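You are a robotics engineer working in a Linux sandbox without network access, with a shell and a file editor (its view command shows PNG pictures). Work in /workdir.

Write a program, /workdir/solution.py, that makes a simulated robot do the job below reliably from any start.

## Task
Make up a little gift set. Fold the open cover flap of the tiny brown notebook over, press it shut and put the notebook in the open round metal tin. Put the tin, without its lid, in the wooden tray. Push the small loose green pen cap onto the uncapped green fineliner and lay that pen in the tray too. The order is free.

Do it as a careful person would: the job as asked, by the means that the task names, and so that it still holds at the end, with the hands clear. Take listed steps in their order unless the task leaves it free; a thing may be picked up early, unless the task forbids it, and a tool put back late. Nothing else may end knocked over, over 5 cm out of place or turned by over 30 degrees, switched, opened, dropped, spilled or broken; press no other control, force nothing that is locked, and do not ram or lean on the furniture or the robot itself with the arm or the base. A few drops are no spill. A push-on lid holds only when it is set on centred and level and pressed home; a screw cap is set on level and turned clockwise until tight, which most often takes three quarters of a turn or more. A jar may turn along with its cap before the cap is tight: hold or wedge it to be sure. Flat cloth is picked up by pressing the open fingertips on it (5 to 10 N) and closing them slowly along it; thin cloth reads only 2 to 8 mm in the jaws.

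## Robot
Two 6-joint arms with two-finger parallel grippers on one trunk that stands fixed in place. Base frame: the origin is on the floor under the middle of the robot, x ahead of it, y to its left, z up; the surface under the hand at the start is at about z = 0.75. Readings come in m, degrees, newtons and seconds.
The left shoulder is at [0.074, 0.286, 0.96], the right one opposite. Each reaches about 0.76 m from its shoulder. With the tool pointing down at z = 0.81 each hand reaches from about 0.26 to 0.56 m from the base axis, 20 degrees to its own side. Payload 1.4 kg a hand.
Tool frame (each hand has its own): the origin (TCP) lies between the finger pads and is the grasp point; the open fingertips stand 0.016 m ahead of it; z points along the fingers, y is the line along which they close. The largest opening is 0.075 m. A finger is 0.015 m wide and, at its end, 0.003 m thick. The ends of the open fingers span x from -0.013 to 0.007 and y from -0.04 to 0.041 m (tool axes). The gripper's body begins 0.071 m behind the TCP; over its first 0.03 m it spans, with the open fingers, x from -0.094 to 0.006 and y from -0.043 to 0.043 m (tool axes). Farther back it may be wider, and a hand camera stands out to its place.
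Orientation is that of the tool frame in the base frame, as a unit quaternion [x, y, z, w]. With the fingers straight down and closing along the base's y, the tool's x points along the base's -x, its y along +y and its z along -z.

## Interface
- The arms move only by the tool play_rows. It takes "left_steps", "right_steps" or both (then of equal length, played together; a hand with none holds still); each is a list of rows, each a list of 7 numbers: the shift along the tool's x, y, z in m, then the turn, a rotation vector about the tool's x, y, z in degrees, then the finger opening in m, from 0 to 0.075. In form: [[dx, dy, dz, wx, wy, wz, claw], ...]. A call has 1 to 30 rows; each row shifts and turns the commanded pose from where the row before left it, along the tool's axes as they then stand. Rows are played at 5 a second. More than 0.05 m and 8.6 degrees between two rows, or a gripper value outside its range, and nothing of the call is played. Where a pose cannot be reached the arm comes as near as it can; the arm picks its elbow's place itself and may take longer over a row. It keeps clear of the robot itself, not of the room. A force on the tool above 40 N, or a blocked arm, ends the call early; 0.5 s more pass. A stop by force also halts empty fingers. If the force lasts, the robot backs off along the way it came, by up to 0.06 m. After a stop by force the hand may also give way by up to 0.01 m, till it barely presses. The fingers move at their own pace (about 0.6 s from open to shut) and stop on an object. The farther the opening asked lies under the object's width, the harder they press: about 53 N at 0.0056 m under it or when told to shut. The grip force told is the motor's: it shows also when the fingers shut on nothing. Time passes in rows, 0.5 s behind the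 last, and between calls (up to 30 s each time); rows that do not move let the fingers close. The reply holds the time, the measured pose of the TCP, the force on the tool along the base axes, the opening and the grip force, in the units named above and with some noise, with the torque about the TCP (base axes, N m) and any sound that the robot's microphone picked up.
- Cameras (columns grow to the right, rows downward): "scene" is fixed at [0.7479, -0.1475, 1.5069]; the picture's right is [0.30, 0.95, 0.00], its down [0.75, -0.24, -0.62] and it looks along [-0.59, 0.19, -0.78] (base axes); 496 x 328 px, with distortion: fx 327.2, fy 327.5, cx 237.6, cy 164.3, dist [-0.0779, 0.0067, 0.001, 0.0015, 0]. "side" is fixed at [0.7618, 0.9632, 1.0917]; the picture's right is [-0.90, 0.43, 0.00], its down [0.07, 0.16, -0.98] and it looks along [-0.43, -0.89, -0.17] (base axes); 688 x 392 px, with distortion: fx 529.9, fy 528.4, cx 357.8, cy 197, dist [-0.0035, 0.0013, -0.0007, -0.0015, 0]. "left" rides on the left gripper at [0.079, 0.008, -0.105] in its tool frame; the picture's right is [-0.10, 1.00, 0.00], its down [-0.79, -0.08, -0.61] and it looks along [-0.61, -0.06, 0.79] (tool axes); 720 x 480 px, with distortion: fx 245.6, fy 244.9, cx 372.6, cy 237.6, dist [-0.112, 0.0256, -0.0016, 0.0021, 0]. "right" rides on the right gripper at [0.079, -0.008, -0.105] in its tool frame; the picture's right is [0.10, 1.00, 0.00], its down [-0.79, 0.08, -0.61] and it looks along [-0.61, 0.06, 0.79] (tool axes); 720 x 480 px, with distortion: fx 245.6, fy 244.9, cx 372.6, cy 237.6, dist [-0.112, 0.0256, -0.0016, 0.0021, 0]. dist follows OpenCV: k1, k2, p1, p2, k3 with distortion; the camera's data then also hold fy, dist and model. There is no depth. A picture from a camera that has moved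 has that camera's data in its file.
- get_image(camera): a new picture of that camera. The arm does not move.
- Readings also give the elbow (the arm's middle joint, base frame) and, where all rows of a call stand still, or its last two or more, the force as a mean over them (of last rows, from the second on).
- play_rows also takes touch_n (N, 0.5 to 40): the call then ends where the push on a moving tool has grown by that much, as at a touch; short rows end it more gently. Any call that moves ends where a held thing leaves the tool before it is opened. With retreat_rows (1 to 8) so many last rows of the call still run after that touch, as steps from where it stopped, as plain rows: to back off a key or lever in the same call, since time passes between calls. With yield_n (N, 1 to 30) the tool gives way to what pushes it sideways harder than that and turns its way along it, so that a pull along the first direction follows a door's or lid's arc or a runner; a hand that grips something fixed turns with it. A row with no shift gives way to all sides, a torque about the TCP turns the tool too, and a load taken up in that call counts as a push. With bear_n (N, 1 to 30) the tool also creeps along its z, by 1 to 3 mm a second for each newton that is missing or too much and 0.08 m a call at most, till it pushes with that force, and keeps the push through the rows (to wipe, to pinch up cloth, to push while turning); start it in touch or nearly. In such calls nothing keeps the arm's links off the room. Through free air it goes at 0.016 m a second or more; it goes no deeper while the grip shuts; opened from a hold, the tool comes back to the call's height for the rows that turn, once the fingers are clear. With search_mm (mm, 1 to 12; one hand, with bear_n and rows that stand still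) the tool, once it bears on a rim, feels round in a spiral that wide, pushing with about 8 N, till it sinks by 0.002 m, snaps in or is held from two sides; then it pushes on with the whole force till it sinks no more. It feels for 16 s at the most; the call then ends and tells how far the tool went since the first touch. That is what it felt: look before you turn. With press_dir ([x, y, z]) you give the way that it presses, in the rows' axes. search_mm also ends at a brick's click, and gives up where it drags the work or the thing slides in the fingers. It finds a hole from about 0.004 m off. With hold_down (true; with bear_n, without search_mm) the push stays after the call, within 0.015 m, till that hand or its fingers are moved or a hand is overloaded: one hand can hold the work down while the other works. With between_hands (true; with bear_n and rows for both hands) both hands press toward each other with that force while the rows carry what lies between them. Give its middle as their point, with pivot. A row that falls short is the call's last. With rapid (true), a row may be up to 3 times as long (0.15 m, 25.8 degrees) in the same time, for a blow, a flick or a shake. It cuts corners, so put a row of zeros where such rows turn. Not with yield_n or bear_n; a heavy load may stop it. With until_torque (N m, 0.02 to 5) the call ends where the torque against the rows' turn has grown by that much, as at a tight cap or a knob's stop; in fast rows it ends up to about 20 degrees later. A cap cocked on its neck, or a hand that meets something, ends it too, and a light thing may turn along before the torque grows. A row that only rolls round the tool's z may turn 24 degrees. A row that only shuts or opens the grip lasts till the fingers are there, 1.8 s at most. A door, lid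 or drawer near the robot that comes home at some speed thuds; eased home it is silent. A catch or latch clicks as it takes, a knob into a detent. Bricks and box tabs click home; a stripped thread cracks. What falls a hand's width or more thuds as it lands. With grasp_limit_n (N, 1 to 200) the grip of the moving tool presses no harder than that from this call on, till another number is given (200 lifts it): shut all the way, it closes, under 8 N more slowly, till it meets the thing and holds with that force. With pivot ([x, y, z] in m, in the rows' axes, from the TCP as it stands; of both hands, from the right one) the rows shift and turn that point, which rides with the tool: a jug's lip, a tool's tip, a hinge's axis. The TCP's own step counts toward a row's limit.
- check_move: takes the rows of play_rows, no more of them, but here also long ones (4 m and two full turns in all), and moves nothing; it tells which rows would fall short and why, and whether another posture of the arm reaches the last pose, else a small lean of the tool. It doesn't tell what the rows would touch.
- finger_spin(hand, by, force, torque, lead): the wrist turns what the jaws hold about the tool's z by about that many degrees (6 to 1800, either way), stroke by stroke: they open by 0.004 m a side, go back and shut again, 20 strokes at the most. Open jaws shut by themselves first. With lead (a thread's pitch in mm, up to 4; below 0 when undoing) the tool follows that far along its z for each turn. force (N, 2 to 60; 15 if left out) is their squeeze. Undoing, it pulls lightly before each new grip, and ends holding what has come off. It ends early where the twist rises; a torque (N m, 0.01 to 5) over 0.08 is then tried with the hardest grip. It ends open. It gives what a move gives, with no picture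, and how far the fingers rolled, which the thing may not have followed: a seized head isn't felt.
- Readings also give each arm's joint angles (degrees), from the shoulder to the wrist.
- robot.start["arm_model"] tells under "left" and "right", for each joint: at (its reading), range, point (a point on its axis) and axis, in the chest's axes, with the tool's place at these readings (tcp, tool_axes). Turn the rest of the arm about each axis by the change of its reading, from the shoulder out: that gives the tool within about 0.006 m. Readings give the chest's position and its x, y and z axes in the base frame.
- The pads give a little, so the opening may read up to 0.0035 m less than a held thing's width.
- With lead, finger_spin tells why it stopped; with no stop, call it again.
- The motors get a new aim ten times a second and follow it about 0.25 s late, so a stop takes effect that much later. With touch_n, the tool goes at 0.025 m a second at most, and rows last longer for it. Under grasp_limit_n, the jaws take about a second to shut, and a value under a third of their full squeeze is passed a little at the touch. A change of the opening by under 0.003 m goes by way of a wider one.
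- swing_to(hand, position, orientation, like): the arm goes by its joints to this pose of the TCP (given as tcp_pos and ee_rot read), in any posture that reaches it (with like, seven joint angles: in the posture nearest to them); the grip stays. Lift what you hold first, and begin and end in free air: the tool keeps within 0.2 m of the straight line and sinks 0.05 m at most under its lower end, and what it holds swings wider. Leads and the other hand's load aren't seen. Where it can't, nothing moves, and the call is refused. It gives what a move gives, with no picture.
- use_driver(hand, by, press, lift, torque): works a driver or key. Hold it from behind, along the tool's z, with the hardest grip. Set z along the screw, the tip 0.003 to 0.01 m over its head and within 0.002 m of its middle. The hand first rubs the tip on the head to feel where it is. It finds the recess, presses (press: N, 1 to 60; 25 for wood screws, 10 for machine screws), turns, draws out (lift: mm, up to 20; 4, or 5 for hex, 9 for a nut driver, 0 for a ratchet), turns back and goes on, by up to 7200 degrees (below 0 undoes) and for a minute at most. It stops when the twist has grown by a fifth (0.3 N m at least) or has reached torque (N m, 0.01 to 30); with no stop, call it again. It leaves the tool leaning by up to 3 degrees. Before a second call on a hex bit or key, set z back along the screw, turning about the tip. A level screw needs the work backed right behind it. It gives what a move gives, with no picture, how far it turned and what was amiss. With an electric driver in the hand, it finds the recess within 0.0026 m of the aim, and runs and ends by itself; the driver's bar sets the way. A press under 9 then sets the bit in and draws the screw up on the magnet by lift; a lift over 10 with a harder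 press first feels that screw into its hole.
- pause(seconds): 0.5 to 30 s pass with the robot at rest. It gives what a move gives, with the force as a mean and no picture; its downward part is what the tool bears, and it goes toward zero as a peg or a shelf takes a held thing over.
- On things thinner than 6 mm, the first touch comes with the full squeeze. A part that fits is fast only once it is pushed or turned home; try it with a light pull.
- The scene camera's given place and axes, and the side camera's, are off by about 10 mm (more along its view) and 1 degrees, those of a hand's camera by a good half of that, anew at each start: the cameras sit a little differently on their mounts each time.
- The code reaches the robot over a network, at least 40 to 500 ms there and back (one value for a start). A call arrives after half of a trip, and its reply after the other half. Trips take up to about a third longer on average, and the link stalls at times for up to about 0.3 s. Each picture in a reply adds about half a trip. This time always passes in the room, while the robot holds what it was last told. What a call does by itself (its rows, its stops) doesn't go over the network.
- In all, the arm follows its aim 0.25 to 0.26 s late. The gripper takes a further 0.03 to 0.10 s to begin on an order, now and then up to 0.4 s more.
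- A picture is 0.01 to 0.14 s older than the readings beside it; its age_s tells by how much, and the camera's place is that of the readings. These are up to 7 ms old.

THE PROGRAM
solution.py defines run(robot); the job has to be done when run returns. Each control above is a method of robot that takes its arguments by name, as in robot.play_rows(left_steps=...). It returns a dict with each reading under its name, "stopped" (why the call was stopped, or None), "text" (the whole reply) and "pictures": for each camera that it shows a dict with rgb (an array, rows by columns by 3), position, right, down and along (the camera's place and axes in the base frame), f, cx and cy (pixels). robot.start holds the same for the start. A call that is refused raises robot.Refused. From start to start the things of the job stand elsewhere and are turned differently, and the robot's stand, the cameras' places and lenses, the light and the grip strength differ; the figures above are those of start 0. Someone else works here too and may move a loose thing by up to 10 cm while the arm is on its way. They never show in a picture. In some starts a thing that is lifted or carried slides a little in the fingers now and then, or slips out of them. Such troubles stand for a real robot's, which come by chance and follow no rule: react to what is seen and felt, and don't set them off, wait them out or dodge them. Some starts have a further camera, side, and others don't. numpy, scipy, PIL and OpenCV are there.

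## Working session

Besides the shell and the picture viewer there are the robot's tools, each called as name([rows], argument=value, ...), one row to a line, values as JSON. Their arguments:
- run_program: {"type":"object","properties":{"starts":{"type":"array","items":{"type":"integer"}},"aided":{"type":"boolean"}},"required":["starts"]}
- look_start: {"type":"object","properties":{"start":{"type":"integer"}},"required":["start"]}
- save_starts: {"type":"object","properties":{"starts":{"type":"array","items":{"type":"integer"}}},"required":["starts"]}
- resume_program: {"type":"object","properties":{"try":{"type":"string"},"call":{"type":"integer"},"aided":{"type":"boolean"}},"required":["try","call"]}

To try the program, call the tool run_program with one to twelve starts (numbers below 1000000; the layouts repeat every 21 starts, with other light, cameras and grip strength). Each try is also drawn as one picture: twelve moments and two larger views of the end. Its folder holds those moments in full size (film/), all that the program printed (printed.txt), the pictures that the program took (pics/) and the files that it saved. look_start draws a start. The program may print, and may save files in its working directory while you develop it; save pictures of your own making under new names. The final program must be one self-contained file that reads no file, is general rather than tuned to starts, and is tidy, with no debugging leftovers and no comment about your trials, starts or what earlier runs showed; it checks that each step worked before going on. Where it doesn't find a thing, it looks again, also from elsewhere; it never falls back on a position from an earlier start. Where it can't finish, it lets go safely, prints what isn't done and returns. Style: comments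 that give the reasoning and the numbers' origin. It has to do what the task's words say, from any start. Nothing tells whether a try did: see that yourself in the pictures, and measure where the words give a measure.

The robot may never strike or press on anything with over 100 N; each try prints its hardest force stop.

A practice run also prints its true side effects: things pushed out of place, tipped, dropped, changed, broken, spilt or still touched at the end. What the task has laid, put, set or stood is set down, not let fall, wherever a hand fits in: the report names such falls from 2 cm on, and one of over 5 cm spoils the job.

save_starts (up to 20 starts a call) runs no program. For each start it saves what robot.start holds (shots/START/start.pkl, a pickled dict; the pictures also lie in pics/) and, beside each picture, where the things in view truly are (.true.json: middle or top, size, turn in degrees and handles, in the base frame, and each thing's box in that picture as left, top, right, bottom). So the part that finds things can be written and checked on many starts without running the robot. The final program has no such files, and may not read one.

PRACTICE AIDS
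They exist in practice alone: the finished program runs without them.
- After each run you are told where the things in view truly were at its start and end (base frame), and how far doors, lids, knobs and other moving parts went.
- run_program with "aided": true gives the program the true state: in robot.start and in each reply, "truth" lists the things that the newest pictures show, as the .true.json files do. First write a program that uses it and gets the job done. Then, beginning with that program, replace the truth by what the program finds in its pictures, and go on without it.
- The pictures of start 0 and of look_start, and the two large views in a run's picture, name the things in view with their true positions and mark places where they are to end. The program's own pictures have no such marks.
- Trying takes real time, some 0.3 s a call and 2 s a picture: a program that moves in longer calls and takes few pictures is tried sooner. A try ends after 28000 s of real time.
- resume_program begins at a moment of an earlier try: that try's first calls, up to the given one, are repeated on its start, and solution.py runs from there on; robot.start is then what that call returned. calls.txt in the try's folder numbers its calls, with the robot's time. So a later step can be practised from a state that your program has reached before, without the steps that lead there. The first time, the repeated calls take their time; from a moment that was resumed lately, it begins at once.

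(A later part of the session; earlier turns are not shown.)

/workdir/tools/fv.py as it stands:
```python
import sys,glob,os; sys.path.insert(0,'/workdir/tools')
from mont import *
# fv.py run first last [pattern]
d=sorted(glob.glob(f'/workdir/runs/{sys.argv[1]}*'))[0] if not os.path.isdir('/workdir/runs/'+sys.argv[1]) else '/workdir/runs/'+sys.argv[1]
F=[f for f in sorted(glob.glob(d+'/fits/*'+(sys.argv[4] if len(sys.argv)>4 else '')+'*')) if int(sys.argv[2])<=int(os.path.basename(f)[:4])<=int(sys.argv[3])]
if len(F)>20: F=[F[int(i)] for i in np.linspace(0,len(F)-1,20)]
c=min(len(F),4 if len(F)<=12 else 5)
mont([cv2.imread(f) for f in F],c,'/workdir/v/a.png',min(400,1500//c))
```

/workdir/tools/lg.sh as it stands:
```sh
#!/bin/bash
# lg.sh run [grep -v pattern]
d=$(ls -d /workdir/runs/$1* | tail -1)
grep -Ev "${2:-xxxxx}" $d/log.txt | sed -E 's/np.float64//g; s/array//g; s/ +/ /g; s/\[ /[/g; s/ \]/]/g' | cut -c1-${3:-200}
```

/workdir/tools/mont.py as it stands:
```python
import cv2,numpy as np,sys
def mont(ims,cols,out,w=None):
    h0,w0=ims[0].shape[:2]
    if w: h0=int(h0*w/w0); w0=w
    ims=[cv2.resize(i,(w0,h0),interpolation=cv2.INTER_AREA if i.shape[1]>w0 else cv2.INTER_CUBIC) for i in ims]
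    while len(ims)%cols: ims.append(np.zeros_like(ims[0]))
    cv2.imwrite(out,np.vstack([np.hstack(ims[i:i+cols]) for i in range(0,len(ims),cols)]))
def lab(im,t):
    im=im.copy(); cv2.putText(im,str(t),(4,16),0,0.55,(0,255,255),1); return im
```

```bash
cd /workdir && tools/lg.sh 021_start11 'nudge|dq|calib|lower|~~|spot|\] slide|\] push' 150 | sed -n '/station/,$p' | head -100; python tools/fv.py 021_start11 100 400 cap
```

```text
station cost 3.87 [425. -140. 790.] -155.0
take pen right cost 0.57 at [-40. 0. -4.6] pitch -0.0
 fit[81] right pen [415.8 84.3 755.1] yaw 120.2 tilt [0. 0.] par 0.0 sc 0.91 1.0
 fit[83] right pen [416.1 84.1 755.7] yaw 120.2 tilt [0. 0.] par 0.0 sc 0.93 1.0
[91 169.4] gripped right p [435.7 51.5 752.5] err [-0.5 2.1 2.5] [0.3 -0.3 0.3] lag [1.7 2. 10.6] F [-1.6 -1.7 2.5] w 8.1 60.0
 TRUE pen [442 47 788] y-149.0 t90 f0.783
 fit[93] right pen [39.7 -0.2 -4.7] yaw 0.2 tilt [-0.9 -0.] par 0.0 sc 0.9 0.91
 slid [1.8 -0.3 0.7] [0. 0.9 0.2] 0.9
 TRUE pen [471 -136 787] y-64.0 t91 f0.779
 fit[95] right pen [40. 0.1 -5.4] yaw 0.1 tilt [-1.1 0.] par 0.0 sc 0.91 0.87
 slid [0.3 0.4 -0.5] [-0. 0.2 -0.1] 0.91
take cap left cost 1.08 at [17. 0. -5.] pitch -0.0
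 fit[97] left cap [494.4 143.6 755.5] yaw -135.7 tilt [0. -0.2] par 0.0 sc 0.93 1.0
 fit[99] left cap [493.9 143.5 755.3] yaw -135.0 tilt [-0. -2.9] par 0.0 sc 0.93 1.0
[107 192.6] gripped left p [480.8 132.8 751.5] err [-1.1 1.3 1.5] [0.5 0.2 0.1] lag [1.9 1.5 9.3] F [0.4 -0. 3.9] w 9.2 59.8
 TRUE cap [488 144 791] y-44.0 t90 f0.782
 fit[114] left pen [424.5 -139.3 790.5] yaw -154.8 tilt [-2.3 -29.8] par 0.0 sc 0.83 0.26
 fit[114] right pen [425.7 -141.8 792.9] yaw -154.8 tilt [0.7 -29.8] par 0.0 sc 0.91 0.81
 fit[114] left cap [389.1 -156.1 792.] yaw -154.9 tilt [-1.4 30.7] par 0.0 sc 0.83 0.73
 fit[114] right cap [389.6 -157. 791.6] yaw -157.1 tilt [-0.7 35.9] par 0.0 sc 0.94 0.4
[114] measured [40.1 -0.2 2.] [-0.8 1.] F 0.2 5.6 lead [1. 1. -4.] [-1. -3. -5.]
 fit[124] left pen [425.4 -138.7 788.7] yaw -154.7 tilt [-2.3 -29.9] par 0.0 sc 0.85 0.24
 fit[124] right pen [426. -141.1 790.8] yaw -155.0 tilt [0.4 -29.9] par 0.0 sc 0.92 0.81
 fit[124] left cap [393.7 -153.9 791.] yaw -154.3 tilt [-2.8 30.8] par 0.0 sc 0.83 0.69
 fit[124] right cap [393.5 -154.2 789.9] yaw -155.1 tilt [-0.3 35.7] par 0.0 sc 0.96 0.4
[124] measured [36. -0.7 2.7] [0.5 -0.1] F 0.7 5.7 lead [-2. -2. -2.] [-1. -3. -4.]
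 fit[127] left pen [425.8 -138.7 788.5] yaw -154.6 tilt [-2.5 -29.9] par 0.0 sc 0.86 0.24
 fit[127] right pen [425.9 -141.1 790.7] yaw -155.0 tilt [0.4 -29.9] par 0.0 sc 0.92 0.81
 fit[127] left cap [394.1 -152.5 788.6] yaw -154.5 tilt [-2. 30.2] par 0.0 sc 0.83 0.68
 fit[127] right cap [393.4 -152.5 786.8] yaw -155.7 tilt [-0.2 39.] par 0.0 sc 0.94 0.39
[127] measured [35.4 -0.6 0.2] [-0.1 0.8] F 0.3 6.7 lead [-2. -2. -4.] [-1. -2. -4.]
CHECKPOINT lined call 127 t 211.3
[168] PUSHED [-8.1 0.4 0.3] [-0.8 0.8] F 14.7 -4.2 lead [-85. 5. 16.] [68. -4. 0.]
 TRUE pen [474 -117 792] y-64.0 t92 f0.783 cap [424 -140 792] y-64.0 t83 f0.782
DIST 55.0
[170] eased [-0.6 0.5 0.4] [-1. 2.1] F 2.5 -4.6 lead [-8. 1. 0.] [2. 2. 0.]
 TRUE pen [474 -116 791] y-65.0 t91 f0.783 cap [422 -139 791] y-64.0 t82 f0.781
DIST 56.9
[183] PULLED [12.8 0.4 1.1] [-0.3 -0.5] F -1.9 1.5 lead [5. -1. 6.] [-11. 2. 8.]
[184] eased [12.1 0.5 0.8] [-0.2 -0.4] F -0.6 3.9 lead [-0. 1. 1.] [-1. 0. 1.]
 fit[189] left pen [423.7 -139.4 789.3] yaw -153.3 tilt [-1.4 -30.] par 0.0 sc 0.83 0.25
 fit[189] right pen [424.5 -141.3 790.7] yaw -154.0 tilt [1.5 -30.] par 0.0 sc 0.93 0.82
 fit[189] left cap [385.4 -153.1 793.6] yaw -153.7 tilt [1. 24.3] par 0.0 sc 0.61 0.74
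 fit[189] right cap [385.8 -154.4 796.4] yaw -142.5 tilt [-10.6 41.2] par 0.0 sc 0.93 0.35
[190] eased [40.3 -0.8 -0.3] [-0.1 -0.4] F -0.6 -1.8 lead [-0. -1. -1.] [0. 0. 0.]
TROUBLE the cap is not to be seen in the left hand
CHECKPOINT trouble192 call 192 t 278.0
put cap cost 1.81 [396.1 46.7 755.] -60.0 roll 0.0
 TRUE cap [401 41 796] y45.0 t107 f0.783
[204 292.5] down left p [404.7 32. 752.4] err [0.1 0. 2.4] [-0. -0. -0.1] lag [1.2 -1.5 8.7] F [-4. 1.8 4.] w 9.2 59.6
 TRUE cap [403 41 762] y45.0 t107 f0.748
 fit[221] left tray [614.8 109.9 747.6] yaw 67.6 tilt [0. 0.] par 0.0 sc 0.97 0.98
 fit[226] right cap [398.7 46.8 755.5] yaw -58.6 tilt [-0.4 -28.4] par 0.0 sc 0.88 1.0
station cost 3.87 [425. -140. 790.] -155.0
take pen right cost 1.1 at [-40. 0. -4.6] pitch -0.0
 fit[228] right pen [412.7 -118.2 753.7] yaw -154.9 tilt [0. 0.] par 0.0 sc 0.9 1.0
 fit[230] right pen [412.8 -118.2 754.4] yaw -154.9 tilt [0. 0.] par 0.0 sc 0.92 1.0
[238 341.5] gripped right p [447.9 -100.4 751.9] err [-1.1 0.8 1.9] [0.1 0.3 -0.1] lag [-2.1 1.3 11.2] F [-3.5 -1.2 3.2] w 8.1 60.0
 TRUE pen [458 -95 789] y116.0 t90 f0.783
 fit[240] right pen [39.2 0.2 -4.6] yaw 0.1 tilt [-0.7 -0.] par 0.0 sc 0.93 0.96
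 slid [-0. 0.1 0.6] [0. 0.7 0.1] 0.93
 TRUE pen [473 -228 791] y115.0 t91 f0.783
 fit[242] right pen [39.5 0.1 -5.] yaw -0.0 tilt [-1.2 0.] par 0.0 sc 0.88 0.85
 slid [0.2 0.1 -0.] [-0. 0.4 -0.2] 0.88
take cap left cost 0.0 at [17. 0. -5.] pitch -0.0
 fit[244] left cap [398.1 46. 754.6] yaw -59.4 tilt [0.2 -27.8] par 0.0 sc 0.9 1.0
 fit[246] left cap [398. 46.8 755.4] yaw -59.2 tilt [-0.1 -26.2] par 0.0 sc 0.92 1.0
[254 361.3] gripped left p [404.7 32.3 752.3] err [-2.1 0.1 2.3] [0. 0.5 0.1] lag [-4.4 -1.2 12.1] F [1.7 -2.4 4.6] w 9.2 60.1
 TRUE cap [403 41 793] y34.0 t92 f0.785
 fit[261] left pen [423.2 -139.8 790.1] yaw -154.6 tilt [-2.3 -29.6] par 0.0 sc 0.84 0.25
 fit[261] right pen [424. -141.4 790.7] yaw -155.3 tilt [-0. -29.7] par 0.0 sc 0.92 0.81
 fit[261] left cap [386. -154.6 793.1] yaw -151.8 tilt [-1.7 19.5] par 0.0 sc 0.86 0.61
 fit[261] right cap [386.2 -155.1 791.6] yaw -154.6 tilt [0.8 35.1] par 0.0 sc 0.94 0.29
[261] measured [40.8 -3.2 1.9] [0.9 2.7] F -0.7 5.5 lead [0. 1. -4.] [-2. -2. -4.]
 fit[266] left pen [423.7 -139.7 789.5] yaw -154.6 tilt [-2.2 -29.6] par 0.0 sc 0.85 0.23
 fit[266] right pen [424.5 -141.4 790.9] yaw -155.0 tilt [0.3 -29.7] par 0.0 sc 0.91 0.81
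 fit[266] left cap [391. -154.1 790.4] yaw -154.3 tilt [-3.7 20.] par 0.0 sc 0.81 0.64
 fit[266] right cap [391. -157.1 789.4] yaw -156.3 tilt [0.2 35.6] par 0.0 sc 0.92 0.3
[266] measured [37.7 1. -0.4] [-0.3 -0.3] F 1.0 5.8 lead [-2. -1. -3.] [-2. -2. -4.]
CHECKPOINT lined call 266 t 375.1
[307] PUSHED [-7.9 0.5 0.2] [-0.7 0.8] F 14.3 -1.4 lead [-85. 2. 14.] [66. -4. 0.]
 TRUE pen [476 -117 792] y115.0 t91 f0.784 cap [425 -140 792] y-65.0 t83 f0.782
DIST 55.9
[309] eased [-0.2 1.1 0.5] [-1. 1.8] F -0.2 -9.0 lead [-6. -0. 0.] [4. 1. -0.]
 TRUE pen [476 -116 791] y114.0 t91 f0.783 cap [425 -140 791] y-65.0 t83 f0.781
DIST 56.4
[323] PULLED [21.6 -1.7 -1.3] [-0.9 0.3] F -0.4 0.3 lead [3. -1. 5.] [-8. 0. 6.]
[324] eased [21.6 -1. -1.8] [-0.9 0.1] F -3.3 -8.9 lead [-0. -0. 0.] [-0. -2. -1.]
 fit[330] left pen [426.5 -139.4 790.7] yaw -153.1 tilt [-1.4 -29.9] par 0.0 sc 0.84 0.24
 fit[330] right pen [427.9 -140.8 791.7] yaw -153.9 tilt [1.3 -29.9] par 0.0 sc 0.92 0.83
 fit[330] left cap [387.9 -152.4 797.2] yaw -155.6 tilt [-1. 27.5] par 0.0 sc 0.57 0.68
 fit[330] right cap [389.1 -155.4 799.7] yaw -144.5 tilt [-11.5 56.2] par 0.0 sc 0.91 0.25
[331] eased [37.9 0.6 -2.2] [0.3 -0.8] F -0.4 4.9 lead [0. -0. -0.] [-1. -0. -1.]
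TROUBLE the cap is not to be seen in the left hand
CHECKPOINT trouble333 call 333 t 444.2
put cap cost 1.52 [400. 47.7 755.] -90.0 roll 0.0
 TRUE cap [400 40 798] y18.0 t108 f0.784
[345 457.6] down left p [399.2 32.3 752.6] err [-0.8 1.6 2.6] [0.5 0.4 -0.] lag [-2.9 4. 8.9] F [-1.8 0.3 4.2] w 9.2 59.9
 TRUE cap [402 41 763] y19.0 t109 f0.749
```

View /workdir/v/a.png

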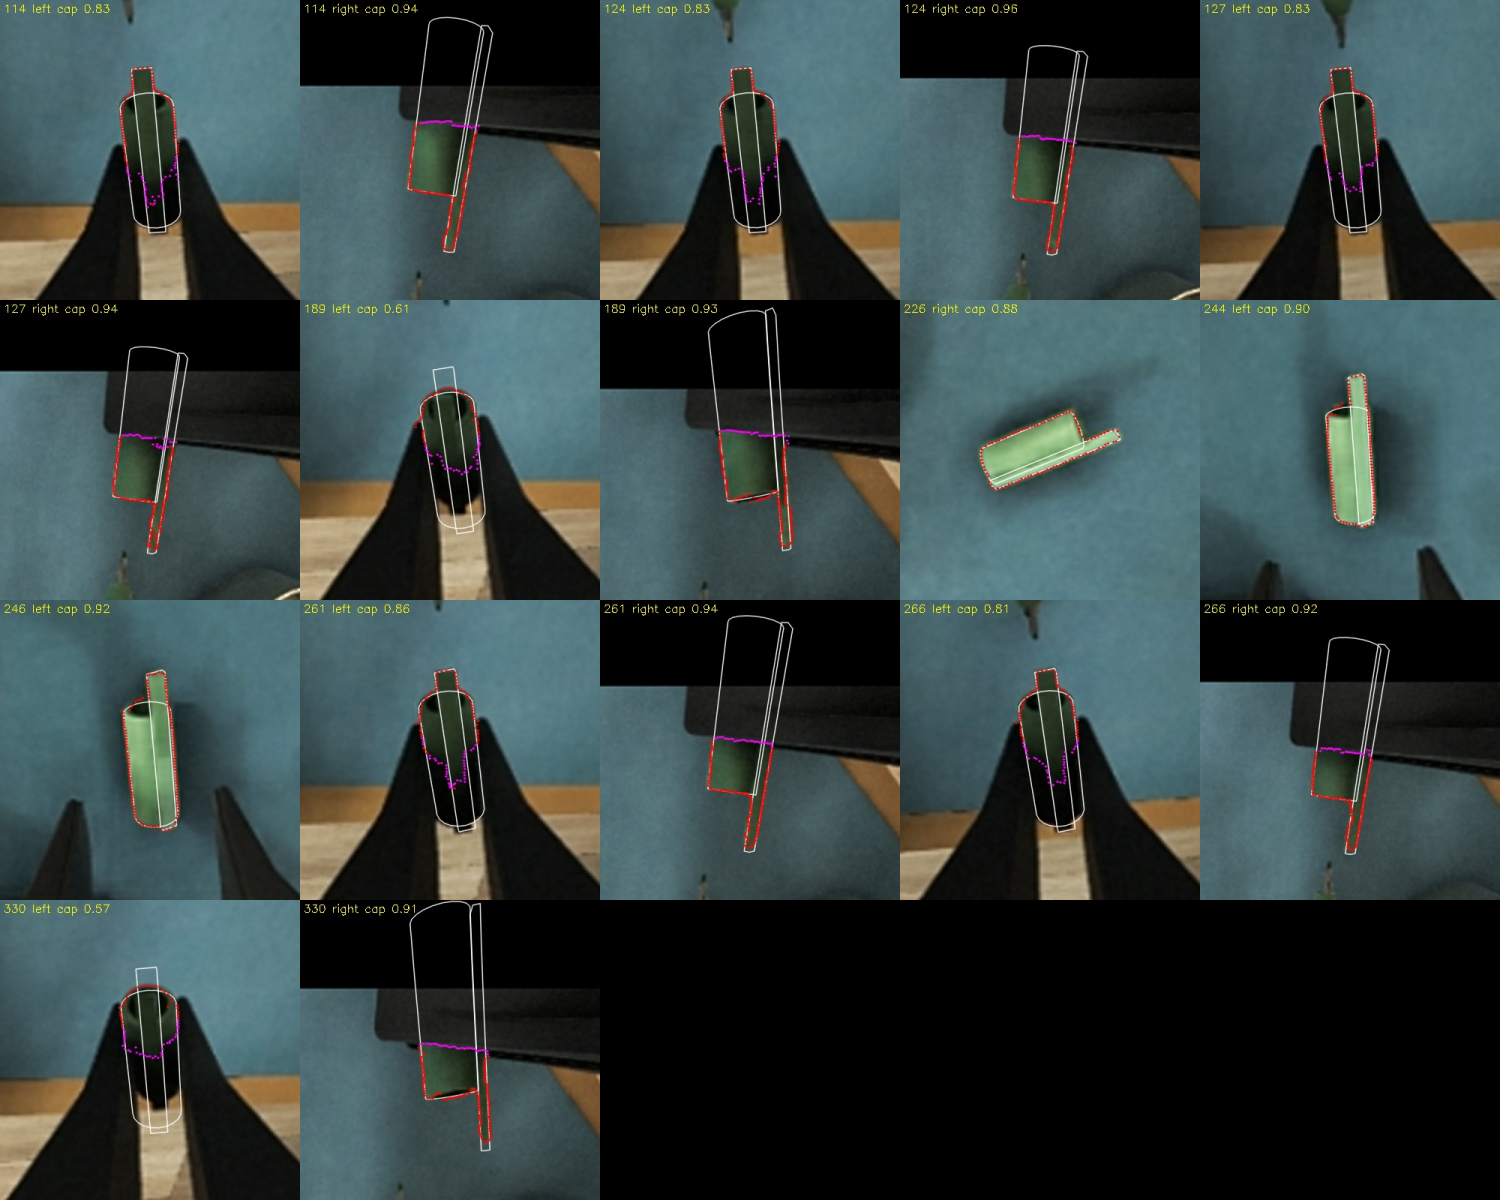

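```bash
cd /workdir && tools/lg.sh 021_start5 'nudge|dq|calib|lower|~~|fit\[' 130 | sed -n '/station/,$p' | head -90; tools/lg.sh 021_start11 'xxx' 130 | grep -E '^\[(1[3-8].)\]' | awk 'NR%2==0'
```

```text
station cost 0.05 [365. -120. 790.] -145.0
take pen right cost 0.0 at [-40. 0. -4.6] pitch -0.0
 spot[53] pen [319.2 74. 754.8] yaw 178.3 sc 0.92 1.00 moved [-1.1 0.6 0.2]
 spot[55] pen [320.1 73.5 754.9] yaw 178.2 sc 0.96 1.00 moved [0.9 -0.4 0.3]
[61 134.7] gripped right p [308.5 72.6 752.5] err [-0.7 -1.3 2.5] [-0.2 0.3 -0.1] lag [0. 1.2 8.9] F [-2. -1.6 2.9] w 8.3 57.1
 TRUE pen [319 79 786] y-90.0 t90 f0.781
 slid [1.3 -0.2 0.6] [0. 1. -0.1] 0.91
 TRUE pen [412 -131 789] y-53.0 t92 f0.781
 slid [0.2 0.2 -0.6] [-0. 0.1 -0.] 0.91
take cap left cost 0.22 at [17. 0. -5.] pitch -0.0
 spot[67] cap [389.9 131.9 756.3] yaw -136.3 sc 0.90 1.00 moved [-1.1 -0.3 0.6]
 spot[69] cap [390.3 132.7 757.6] yaw -135.9 sc 0.92 1.00 moved [0.4 0.7 1.9]
[76 153.8] gripped left p [383.6 127.2 753.3] err [0. 0.9 3.3] [0.3 -0.1 0.1] lag [0. -2.3 8.3] F [-3.1 1.2 6.3] w 9.3 57.1
 TRUE cap [390 142 792] y-44.0 t91 f0.784
[84] measured [44.4 0.6 0.5] [0.2 2.4] F -1.2 3.6 lead [-1. 0. -3.] [-1. -3. -1.]
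CHECKPOINT lined call 84 t 162.5
[85] slide [41.5 1. 1.1] [0.2 0.4] F 1.7 5.3 lead [-2. -2. -2.] [-1. -3. -1.]
[86] slide [40.2 0.9 1.2] [-0.2 -0.1] F 1.4 3.9 lead [-3. -2. 0.] [-1. -3. -1.]
[87] slide [37.6 -0.2 -2.3] [0.1 -0.1] F 1.2 4.1 lead [-2. 0. 3.] [-1. -3. -1.]
[88] slide [33.8 -0.3 -3.2] [0.2 -0.1] F 0.5 4.2 lead [-0. 2. 6.] [-1. -3. -1.]
[89] slide [31.2 0.9 -2.2] [0. 0.3] F 3.2 4.9 lead [-0. 2. 7.] [-1. -3. -1.]
[90] slide [29.7 1.1 -1.6] [-0. 0.1] F 1.1 3.6 lead [-2. 1. 8.] [-1. -3. -1.]
[91] slide [27.6 0.7 0.2] [0.1 0.2] F 0.9 4.5 lead [-2. 1. 8.] [-1. -3. -1.]
[92] slide [24.7 0.5 2.1] [-0.1 -0.1] F 1.4 3.9 lead [-1. -0. 6.] [-1. -3. -1.]
[93] slide [21.7 0.1 -0.4] [0. -0.3] F 1.5 3.5 lead [-1. 0. 7.] [-1. -3. -1.]
[94] slide [19.4 -0.4 0.1] [0.1 0.] F 2.1 4.3 lead [-1. 0. 7.] [-1. -3. -1.]
[95] slide [17.1 -0.3 -0.4] [0.1 0.] F 1.8 3.8 lead [-1. 1. 7.] [-1. -3. -1.]
[96] slide [16. -0. -0.1] [-0. -0.] F 0.7 3.1 lead [-2. 1. 7.] [-1. -3. -1.]
[97] slide [12.8 -0.1 0.5] [-0. 0.1] F 0.7 4.5 lead [-1. 1. 7.] [-1. -3. -1.]
[98] slide [11.6 0.1 0.3] [-0.3 -0.2] F 0.9 3.1 lead [-2. 0. 7.] [-0. -3. -1.]
[99] slide [10.3 0.3 0.4] [-0.3 -0.2] F 1.5 2.9 lead [-3. -0. 7.] [-0. -3. -1.]
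[100] slide [8.2 0.3 0.4] [-0.1 -0.1] F 0.7 3.9 lead [-3. -0. 7.] [-0. -3. -1.]
[101] slide [4.5 -0.3 -0.1] [0.1 0.1] F -0.3 3.9 lead [-2. 0. 7.] [-0. -3. -1.]
[102] slide [4.3 -0.3 0.2] [-0.2 0.1] F 0.8 4.5 lead [-4. 0. 7.] [0. -3. -1.]
[103] slide [4.1 0.1 0.] [-0.5 0.6] F 2.3 2.8 lead [-6. 0. 7.] [1. -3. -1.]
[104] slide [4. -0.1 0.3] [-0.6 0.6] F 2.0 3.2 lead [-8. 0. 7.] [2. -3. -1.]
[105] slide [3.6 -0.2 0.5] [-0.6 0.5] F 0.8 2.7 lead [-9. 0. 7.] [2. -3. -1.]
[106] slide [3.4 -0.3 0.8] [-0.5 0.4] F 2.6 3.4 lead [-11. 0. 6.] [2. -3. -1.]
[107] slide [3.2 -0.4 0.9] [-0.5 0.4] F 1.5 2.5 lead [-13. 1. 5.] [2. -3. -1.]
[108] slide [3.1 -0.3 0.7] [-0.5 0.3] F 2.4 2.5 lead [-15. 1. 4.] [3. -3. -1.]
[109] slide [3.1 0. 0.6] [-0.5 0.3] F 1.9 2.5 lead [-16. 1. 4.] [4. -3. -1.]
[110] push [3.1 0.3 0.] [-0.1 0.7] F 1.5 -4.5 lead [-13. 1. 7.] [14. -3. 1.]
[111] push [1.8 0.2 -0.2] [-1. 0.7] F 3.3 -6.4 lead [-15. 2. 12.] [18. -2. 4.]
[112] push [2.4 -0.1 -0.4] [-0.4 0.3] F 2.6 -8.2 lead [-19. 3. 14.] [20. -3. 5.]
[113] push [1.9 -0.2 0.] [-0.8 0.4] F 4.6 1.2 lead [-23. 3. 14.] [22. -2. 5.]
[114] push [1.6 0.4 0.1] [-0.7 0.7] F 6.1 -0.4 lead [-26. 2. 14.] [25. -2. 5.]
[115] push [1.2 -0.3 -0.2] [-0.7 1.1] F 6.1 -0.3 lead [-30. 2. 14.] [27. -4. 4.]
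[116] push [1. 0.2 0.1] [-0.5 0.7] F 6.5 -5.0 lead [-34. 1. 14.] [30. -4. 3.]
[117] push [0.7 0.1 -0.7] [-0.5 0.7] F 6.7 -9.5 lead [-36. 1. 13.] [33. -4. 2.]
[118] push [0.4 0.7 0.2] [-0.8 0.9] F 7.6 3.0 lead [-40. -0. 13.] [36. -6. 1.]
[119] push [0.3 -0.1 -0.6] [-0.6 0.8] F 8.4 -11.3 lead [-43. -0. 12.] [40. -6. -0.]
[120] push [-0.2 0.4 -0.1] [-0.8 0.8] F 8.1 -9.7 lead [-45. -1. 12.] [43. -7. -2.]
[121] push [-0.6 0.4 0.4] [-0.9 0.9] F 8.6 -0.5 lead [-48. -2. 12.] [46. -6. -2.]
[122] push [-0.7 0.5 -0.6] [-0.9 1.1] F 9.5 -8.5 lead [-51. -2. 13.] [50. -7. -2.]
[123] push [-1.1 0.4 -0.1] [-1. 1.] F 8.5 -10.8 lead [-54. -2. 14.] [53. -6. -3.]
[124] push [-1.7 -0.3 -0.4] [-0.9 0.8] F 9.9 -5.0 lead [-58. -1. 14.] [56. -7. -3.]
[125] push [-2. 0. -0.1] [-0.9 0.6] F 10.3 -7.9 lead [-61. -1. 15.] [59. -6. -3.]
[126] push [-2.8 0.2 -0.1] [-0.5 0.6] F 10.7 -8.5 lead [-64. -0. 16.] [61. -6. -3.]
[127] push [-3.4 -0.2 -0.9] [-0.6 0.6] F 12.3 -8.8 lead [-67. 1. 16.] [64. -5. -3.]
[128] push [-3.6 -0.3 0.] [-0.4 0.8] F 12.0 -12.6 lead [-72. 4. 17.] [66. -3. -2.]
[129] push [-3.7 0.4 0.] [-0.5 0.8] F 12.6 -15.4 lead [-75. 6. 16.] [69. -1. -3.]
[130] push [-4.2 -0. 0.4] [-0.3 0.5] F 14.1 -9.1 lead [-79. 8. 16.] [71. 0. -4.]
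[131] push [-4.3 0.2 0.6] [-0.3 0.8] F 14.5 -15.5 lead [-82. 9. 16.] [75. 1. -3.]
[131] PUSHED [-4.3 0.2 0.6] [-0.3 0.8] F 14.5 -15.5 lead [-82. 9. 16.] [75. 1. -3.]
 TRUE pen [410 -80 791] y-54.0 t90 f0.784 cap [365 -113 792] y-55.0 t81 f0.782
DIST 55.8
[133] eased [2.2 -0.2 -0.1] [-0.8 2.1] F 1.4 0.7 lead [-6. 1. -1.] [3. 1. -2.]
 TRUE pen [411 -80 791] y-54.0 t90 f0.785 cap [365 -113 792] y-55.0 t81 f0.783
DIST 56.6
[135] push [2.9 -0.3 0.1] [0.7 0.1] F 1.0 5.7 lead [-3. 1. -2.] [4. 1. -3.]
[136] push [4.2 -0.2 0.4] [0.7 -0.7] F 0.5 5.0 lead [-2. 1. -3.] [2. 1. -2.]
[137] push [5.5 0.5 0.5] [0.1 0.3] F 0.6 1.0 lead [-1. 1. -4.] [1. 1. -3.]
[138] push [6. 0.2 -0.] [0.2 -0.6] F 0.2 9.0 lead [0. 0. -4.] [0. 1. -3.]
[139] push [6.8 0.1 -0.2] [0.1 -0.3] F -1.1 2.8 lead [2. 0. -3.] [-1. 0. -2.]
[140] push [7.4 0.3 0.] [-0. -0.2] F -0.7 -1.4 lead [3. 0. -3.] [-2. 0. -2.]
[141] push [7.3 -0.1 -0.1] [0.3 -0.2] F -1.0 2.3 lead [5. -0. -2.] [-4. 0. -1.]
[142] push [7.7 -0.5 -0.1] [0.2 -0.4] F -1.6 -0.0 lead [7. -0. -2.] [-5. 1. -1.]
[143] push [7.8 -0.1 0.2] [0.3 -0.3] F -0.9 3.8 lead [8. -1. -2.] [-7. 0. -1.]
[144] push [9. 0.3 0.1] [0.3 -0.3] F -1.4 1.3 lead [9. -1. -2.] [-8. 1. -0.]
[145] push [9.7 -0.2 -0.2] [0.3 -0.4] F -1.5 -2.4 lead [10. -2. -2.] [-9. -0. 0.]
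[146] push [13.3 0.2 0.6] [-0.3 -0.2] F -2.3 1.4 lead [10. -3. -2.] [-10. 0. 1.]
[147] push [27.7 -2.2 1.9] [-0.9 1.2] F -0.5 -1.5 lead [3. -3. -2.] [-4. -1. 2.]
[147] PULLED [27.7 -2.2 1.9] [-0.9 1.2] F -0.5 -1.5 lead [3. -3. -2.] [-4. -1. 2.]
[148] eased [27.4 -2.4 3.9] [-0.9 1.3] F -0.5 -3.2 lead [-0. -0. 0.] [-1. -0. 2.]
[158] eased [36.2 1.8 -0.9] [0.6 -2.5] F 0.1 6.5 lead [-0. 0. 0.] [-3. 1. 2.]
TROUBLE the cap is not to be seen in the left hand
CHECKPOINT trouble160 call 160 t 227.3
 spot[181] tray [550.7 -34.9 757.7] yaw 78.2 sc 1.00 0.89 moved [-0.3 -1. -1.3]
 spot[181] pen NOT SEEN
 spot[183] pen [403.1 -88.2 765.5] yaw -149.0 sc 0.80 1.00 moved [-0.9 1.8 10.9]
[131] slide [27.8 -0.4 -0.3] [0.1 0.] F 0.6 5.7 lead [-3. 1. -4.] [-0. -2. -4.]
[133] slide [23.1 0.3 0.] [-0.4 0.2] F 2.0 6.1 lead [-3. 1. -4.] [-0. -2. -4.]
[135] slide [18.8 0.3 1.] [-0.1 -0.1] F 0.3 4.9 lead [-3. -1. -6.] [-0. -2. -4.]
[137] slide [14.5 0.6 -0.7] [0.1 0.2] F 1.2 4.3 lead [-3. 2. -3.] [-0. -2. -4.]
[139] slide [13.4 0.5 0.4] [-0.3 0.4] F 1.6 2.9 lead [-5. 1. -3.] [1. -2. -3.]
[141] slide [12.6 0.2 0.2] [-0.4 0.1] F 0.7 3.1 lead [-8. 0. -3.] [2. -3. -3.]
[143] slide [6.2 -0.5 -0.9] [0.3 0.1] F 1.5 3.5 lead [-6. 1. -2.] [2. -3. -3.]
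[145] push [1.8 0.4 -0.1] [-0.3 0.3] F 2.7 5.0 lead [-7. 2. 0.] [6. -2. -1.]
[147] push [0.8 -0.2 -0.2] [-0.3 0.4] F 3.8 -8.7 lead [-16. 4. 4.] [9. -1. 1.]
[149] push [0.1 -0.3 -0.4] [-0.8 0.8] F 5.2 3.9 lead [-23. 4. 6.] [14. -1. 3.]
[151] push [-0.3 0.1 0.3] [-0.7 0.6] F 6.4 0.4 lead [-29. 4. 7.] [21. -2. 3.]
[153] push [-1.6 0.2 -0.6] [-1.1 0.9] F 6.9 -8.4 lead [-36. 4. 8.] [26. -3. 2.]
[155] push [-2.5 -0. -0.3] [-0.4 0.8] F 9.3 -0.6 lead [-42. 3. 8.] [32. -4. 0.]
[157] push [-3.3 -0.5 -0.2] [-0.3 0.3] F 8.8 1.2 lead [-49. 2. 9.] [37. -4. -0.]
[159] push [-3.6 0.3 -0.5] [-0.9 0.9] F 8.3 -9.7 lead [-56. 1. 10.] [43. -5. -1.]
[161] push [-4.9 0.2 -0.2] [-0.9 0.9] F 10.8 -0.8 lead [-61. 1. 9.] [49. -6. -2.]
[163] push [-5.6 0.3 -0.5] [-0.7 1.] F 12.7 -6.1 lead [-70. 3. 13.] [52. -4. 0.]
[165] push [-6.5 0.2 0.1] [-0.8 0.8] F 13.9 -5.4 lead [-75. 4. 13.] [60. -4. -1.]
[167] push [-7.1 0.2 -1.3] [-0.4 1.] F 16.4 -16.7 lead [-83. 5. 17.] [65. -4. 1.]
[168] PUSHED [-8.1 0.4 0.3] [-0.8 0.8] F 14.7 -4.2 lead [-85. 5. 16.] [68. -4. 0.]
[172] push [-0.1 0.3 -0.1] [-0. -0.] F -1.3 5.4 lead [-5. -2. -0.] [3. -0. -1.]
[174] push [1.3 -0.5 -0.4] [0.1 -0.] F -3.7 2.5 lead [1. -4. 1.] [3. -2. 0.]
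[176] push [4.5 0.1 -0.7] [0.2 -0.3] F -2.6 -8.9 lead [1. -3. 1.] [-0. -1. 1.]
[178] push [4.6 -0.2 0.2] [0.4 -0.7] F 0.0 2.0 lead [3. -2. 3.] [-5. 1. 4.]
[180] push [5.6 0.3 -0.] [0.2 -0.2] F -2.1 -2.0 lead [4. -1. 5.] [-9. 2. 7.]
[182] push [7.1 -0.4 -0.2] [0.2 0.] F -2.2 -3.3 lead [8. -0. 6.] [-10. 2. 8.]
[183] PULLED [12.8 0.4 1.1] [-0.3 -0.5] F -1.9 1.5 lead [5. -1. 6.] [-11. 2. 8.]
```

```bash
cd /workdir && ls src tools && wc -l src/*.py && cat src/g_steps.py
```

```text
src:
a_core.py
a_vision.py
b_afind.py
b_calib.py
c_arm.py
d_plan.py
dev.py
e1.py
e10.py
e11.py
e12.py
e2.py
e3.py
e4.py
e5.py
e6.py
e7.py
e8.py
e9.py
f_job.py
g_steps.py
lib0.py

tools:
b.sh
ed.py
fit1.py
fit2.py
fv.py
geo.py
lay.py
lg.sh
mont.py
off.py
pv.py
recal.py
sfm.py
summ.py
vw.py
   258 src/a_core.py
   178 src/a_vision.py
   179 src/b_afind.py
   126 src/b_calib.py
   259 src/c_arm.py
   312 src/d_plan.py
    94 src/dev.py
    18 src/e1.py
    10 src/e10.py
    16 src/e11.py
    19 src/e12.py
    18 src/e2.py
     8 src/e3.py
    21 src/e4.py
    22 src/e5.py
    15 src/e6.py
    47 src/e7.py
    21 src/e8.py
     7 src/e9.py
   260 src/f_job.py
   218 src/g_steps.py
    87 src/lib0.py
  2193 total
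# ---------------------------------------------------------------- capping

def crossing(seen, point):
    """Where the rays to one point of a thing meet. One camera alone is unsure of the depth."""
    origins = [one.view.camera[:3, 3] for one in seen]
    rays = [unit(apply(one.pose, point) - origin) for one, origin in zip(seen, origins)]
    across = [np.eye(3) - np.outer(ray, ray) for ray in rays]
    return np.linalg.solve(sum(across), sum(A @ origin for A, origin in zip(across, origins)))


class Capping:
    """The right hand holds the pen, with its shoulder at place; the left brings the cap."""

    def __init__(self, rig, place):
        self.rig, self.left, self.right, self.place = rig, rig.left, rig.right, place

    @property
    def mouth(self):
        """Where the cap's mouth is, in the pen's frame."""
        return apply(inverse(self.right.load_pose), self.left.load_pose[:3, 3])

    def lead(self, arm):
        """How far an arm's command lies beyond its hand, toward the other hand."""
        return -arm.sign * (arm.command - arm.read)[:3, 3] @ self.place[:3, 0]

    def cap_at(self, gap):
        """The left hand's pose with the cap on the pen's axis, this far short of home."""
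        pen = self.right.load_pose
        return aimed(self.place @ CAP_LEAN, apply(pen, [gap, 0, 0]), pen[:3, 0]) @ self.left.grasp

    def stand_by(self):
        """Hold the cap where the two cameras can turn past each other."""
        self.left.move(self.place @ pose([FIRST_GAP + 0.005, -0.06, 0]) @ CAP_LEAN @ self.left.grasp, 0.1)

    def measure(self):
        """See with both cameras how pen and cap lie in the fingers."""
        views = [arm.look() for arm in self.rig.arms]
        for arm, marks in ((self.right, (-0.03, 0.02)), (self.left, (0.0, 0.025))):
            guess = arm.load_pose
            seen = [track(view, arm.load, guess, [0.004, 0.004, 0.004, arm.load.roll, 0.05, 0.05]) for view in views]
            if not all(seen):
                raise Trouble(f"the {arm.load.name} is not to be seen in the {arm.side} hand")
            near, far = (crossing(seen, [x, 0, 0]) for x in marks)
            axis = unit(far - near)
            arm.grasp = inverse(aimed(guess, near - marks[0] * axis, axis)) @ arm.pose
        DEV_rel(self, "measured")

    def line_up(self):
        self.stand_by()
        self.right.reach(self.place @ PEN_LEAN @ self.right.grasp, 0.003)
        self.left.reach(self.cap_at(FIRST_GAP + 0.004), 0.002, 0.05)
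        for _ in range(6):
            self.measure()
            if np.linalg.norm(self.mouth[1:]) < 0.0015:     # the nib's cone guides the mouth from 3 mm off
                return
            self.left.reach(self.cap_at(FIRST_GAP), 0.001)
        raise Trouble("the cap could not be lined up with the pen")

    def slide_on(self):
        for _ in range(30):
            gap = self.mouth[0]
            if gap < 0.003 or self.lead(self.left) > 0.015:
                break
            self.left.play([self.left.nudged(self.cap_at(gap - 0.003), gap > 0.015)])
            DEV_rel(self, "slide")
        if self.mouth[0] > 0.006:
            raise Trouble("the cap did not slide over the nib")

    def press(self, step):
        """Move both commands toward each other, while the pen stays at its place."""
        left, right, gap = self.left, self.right, self.mouth[0]
        left.grasp = inverse(self.cap_at(gap) @ inverse(left.grasp)) @ left.pose     # the cap now rides on the pen
        goals = {right: self.place @ pose([step, 0, 0]) @ PEN_LEAN, left: self.place @ pose([gap - step, 0, 0]) @ CAP_LEAN}
        self.rig.play({arm: arm.rows_through([arm.nudged(goal @ arm.grasp, False)]) for arm, goal in goals.items()})
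        DEV_rel(self, "push")

    def push_home(self):
        self.rig.sounds = ""
        for _ in range(30):
            if "snap" in self.rig.sounds or self.lead(self.left) + self.lead(self.right) > 0.14:
                break
            self.press(0.004)

    def ease(self):
        self.rig.play({arm: arm.rows_through(arm.easing()) for arm in self.rig.arms})
        DEV_rel(self, "eased")

    def part(self):
        """Take the cap back off, so that each hand can lay its load down."""
        self.ease()
        if np.linalg.norm(self.mouth[1:]) < 0.03:
            self.left.move(self.cap_at(FIRST_GAP + 0.005), 0.03)
            self.stand_by()


# ---------------------------------------------------------------- the job

# The way of the shut fingertips in the notebook's frame: y, z (m) and their lean (degrees). They reach
# under the cover and push it upright. Then they lean over its free edge and come down with it:
# the long lever and the downward rub keep the light notebook from sliding away.
FOLD = [(-0.058, 0.023, 35), (-0.028, 0.023, 30), (-0.019, 0.025, -5), (-0.010, 0.024, -20), (-0.001, 0.019, -20),
        (0.005, 0.014, -10)]


class Job(Worker):
    def behind_cover(self):
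        """Bring shut fingers over where the fold begins; returns the arm and its stroke."""
        desk = self.desk
        strokes = np.array([[pose([0, y, z], turn([np.radians(lean), 0, 0]) @ pointing_down(yaw, pitch)) @ pose([-0.003, 0, 0])
                             for y, z, lean in FOLD] for yaw in (0, np.pi) for pitch in PITCHES])
        for _ in range(4):
            book = desk.poses[OPEN_BOOK]
            costs = {arm: desk.cost(arm, book @ strokes, 0.0, OPEN_BOOK).max(axis=1) + graded(strokes[:, -1]).costs
                     for arm in self.rig.arms}
            arm = min(costs, key=lambda arm: costs[arm].min())
            DEV("fold", arm.side, costs[arm].round(1))
            if not np.isfinite(costs[arm].min()):
                raise Trouble("no hand can get at the notebook's cover")
            stroke = strokes[costs[arm].argmin()]
            self.travel(arm, raised(book @ stroke[0], HOVER), 0.0)
            if not self.spot(arm.look(), OPEN_BOOK):
                self.find(OPEN_BOOK)
            elif not differs(desk.poses[OPEN_BOOK], book, 0.015, 12):
                return arm, desk.poses[OPEN_BOOK] @ stroke
        raise Trouble("the notebook was not seen twice in one place")

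    def shut_notebook(self):
        arm, stroke = self.behind_cover()
        arm.reach(stroke[0], 0.002)
        for step in stroke[1:]:
            arm.move(step, 0.03)
        short = arm.lower(at_height(stroke[-1], self.desk.poses[OPEN_BOOK][2, 3] + BOOK_TOP), press=5)
        DEV("pressed", mm(short))
        self.rise(arm, TABLE + HOVER)

    def cap_pen(self):
        desk, left, right = self.desk, self.rig.left, self.rig.right
        ways = {BARE_PEN: lambda: {right: Choices(PEN_GRASP)}, LOOSE_CAP: lambda: {left: Choices(CAP_GRASP)}}
        self.find(LOOSE_CAP)
        for kind in (BARE_PEN, LOOSE_CAP):
            self.make_reachable(kind, ways[kind])
        capping = Capping(self.rig, capping_place(desk, self.rig))
        self.take(BARE_PEN, ways[BARE_PEN])
        waiting = capping.place @ PEN_LEAN @ right.grasp        # a hand's length and a half from where the left one works
        right.move(shifted(waiting, [0, min(-0.02, desk.poses[LOOSE_CAP][1, 3] - 0.28 - waiting[1, 3]), 0]), 0.1)
        self.check_load(right, right.look())
        self.take(LOOSE_CAP, ways[LOOSE_CAP])
        try:
            capping.line_up()
            DEV_state(self.rig, "lined", desk); DEV_capping(capping)
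            capping.slide_on()
            capping.push_home()
        except Trouble:
            capping.part()
            raise
        capping.ease()
        DEV_look(right, CAPPED_PEN)
        left.load, right.load = None, CAPPED_PEN
        del desk.poses[BARE_PEN], desk.poses[LOOSE_CAP]
        left.grip(0.04)
        left.move(left.pose @ pose([-0.02, 0, -0.05]), 0.05)
        left.move(shifted(left.pose, capping.place[:3, :3] @ [0, -0.1, 0.02]))
        onward = ways_to(desk, CAPPED_PEN, self.rig.arms, pen_places(desk))
        places = stopovers(desk, CAPPED_PEN, onward, apply(capping.place, CAPPED_PEN.middle))
        self.put(right, lambda: places)

    def pack_notebook(self):
        if self.find(OPEN_BOOK, SHUT_BOOK) is OPEN_BOOK:
            self.shut_notebook()
            if self.find(SHUT_BOOK, OPEN_BOOK) is OPEN_BOOK:
                raise Trouble("the notebook's cover is still open")
            DEV_true(*DEV_NAMES["shut notebook"]); DEV_state(self.rig, "fold", self.desk)
        self.bring(SHUT_BOOK, book_places, TIN)
        self.bring(TIN, tin_places, WOODEN_TRAY)

    def pack_pen(self):
        self.find(WOODEN_TRAY)
        if self.find(BARE_PEN, CAPPED_PEN) is BARE_PEN:
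            self.cap_pen()
            if self.find(BARE_PEN, CAPPED_PEN) is BARE_PEN:
                raise Trouble("the cap has not stayed on the pen")
            DEV_true(*DEV_NAMES["capped pen"]); DEV_state(self.rig, "cap", self.desk)
        self.bring(CAPPED_PEN, pen_places, WOODEN_TRAY, *[TIN] * (TIN in self.desk.poses))

    def free_hands(self):
        for arm in self.rig.arms:
            for _ in range(3):
                try:
                    self.rig.regain()
                    self.free_hand(arm)
                    break
                except Trouble as trouble:
                    print(f"While freeing the {arm.side} hand: {trouble}."); DEV("TROUBLE freeing", trouble)

    def persist(self, part, tries):
        """Go at a part of the job till it is done. Each go begins by looking how far it has got.
        Returns None, or the trouble that was too much."""
        last = None
        for _ in range(tries):
            try:
                return part()
            except Trouble as trouble:
                last = trouble
                print(f"Setback: {trouble}."); DEV("TROUBLE", trouble); DEV_state(self.rig, f"trouble{_DEVR[0].n}", self.desk)
                self.free_hands()
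        return last

    def complete(self):
        parts = {"the shut notebook in the tin, in the tray": self.pack_notebook,
                 "the capped pen in the tray": self.pack_pen}
        for tries in (7, 3):        # the second round sees that all still holds, and mends what does not
            troubles = {name: self.persist(part, tries) for name, part in parts.items()}
        for arm in self.rig.arms:
            self.persist(lambda: self.park(arm), 3)
        for name, trouble in troubles.items():
            print(f"Not done: {name}; {trouble}." if trouble else f"Done: {name}.")
```

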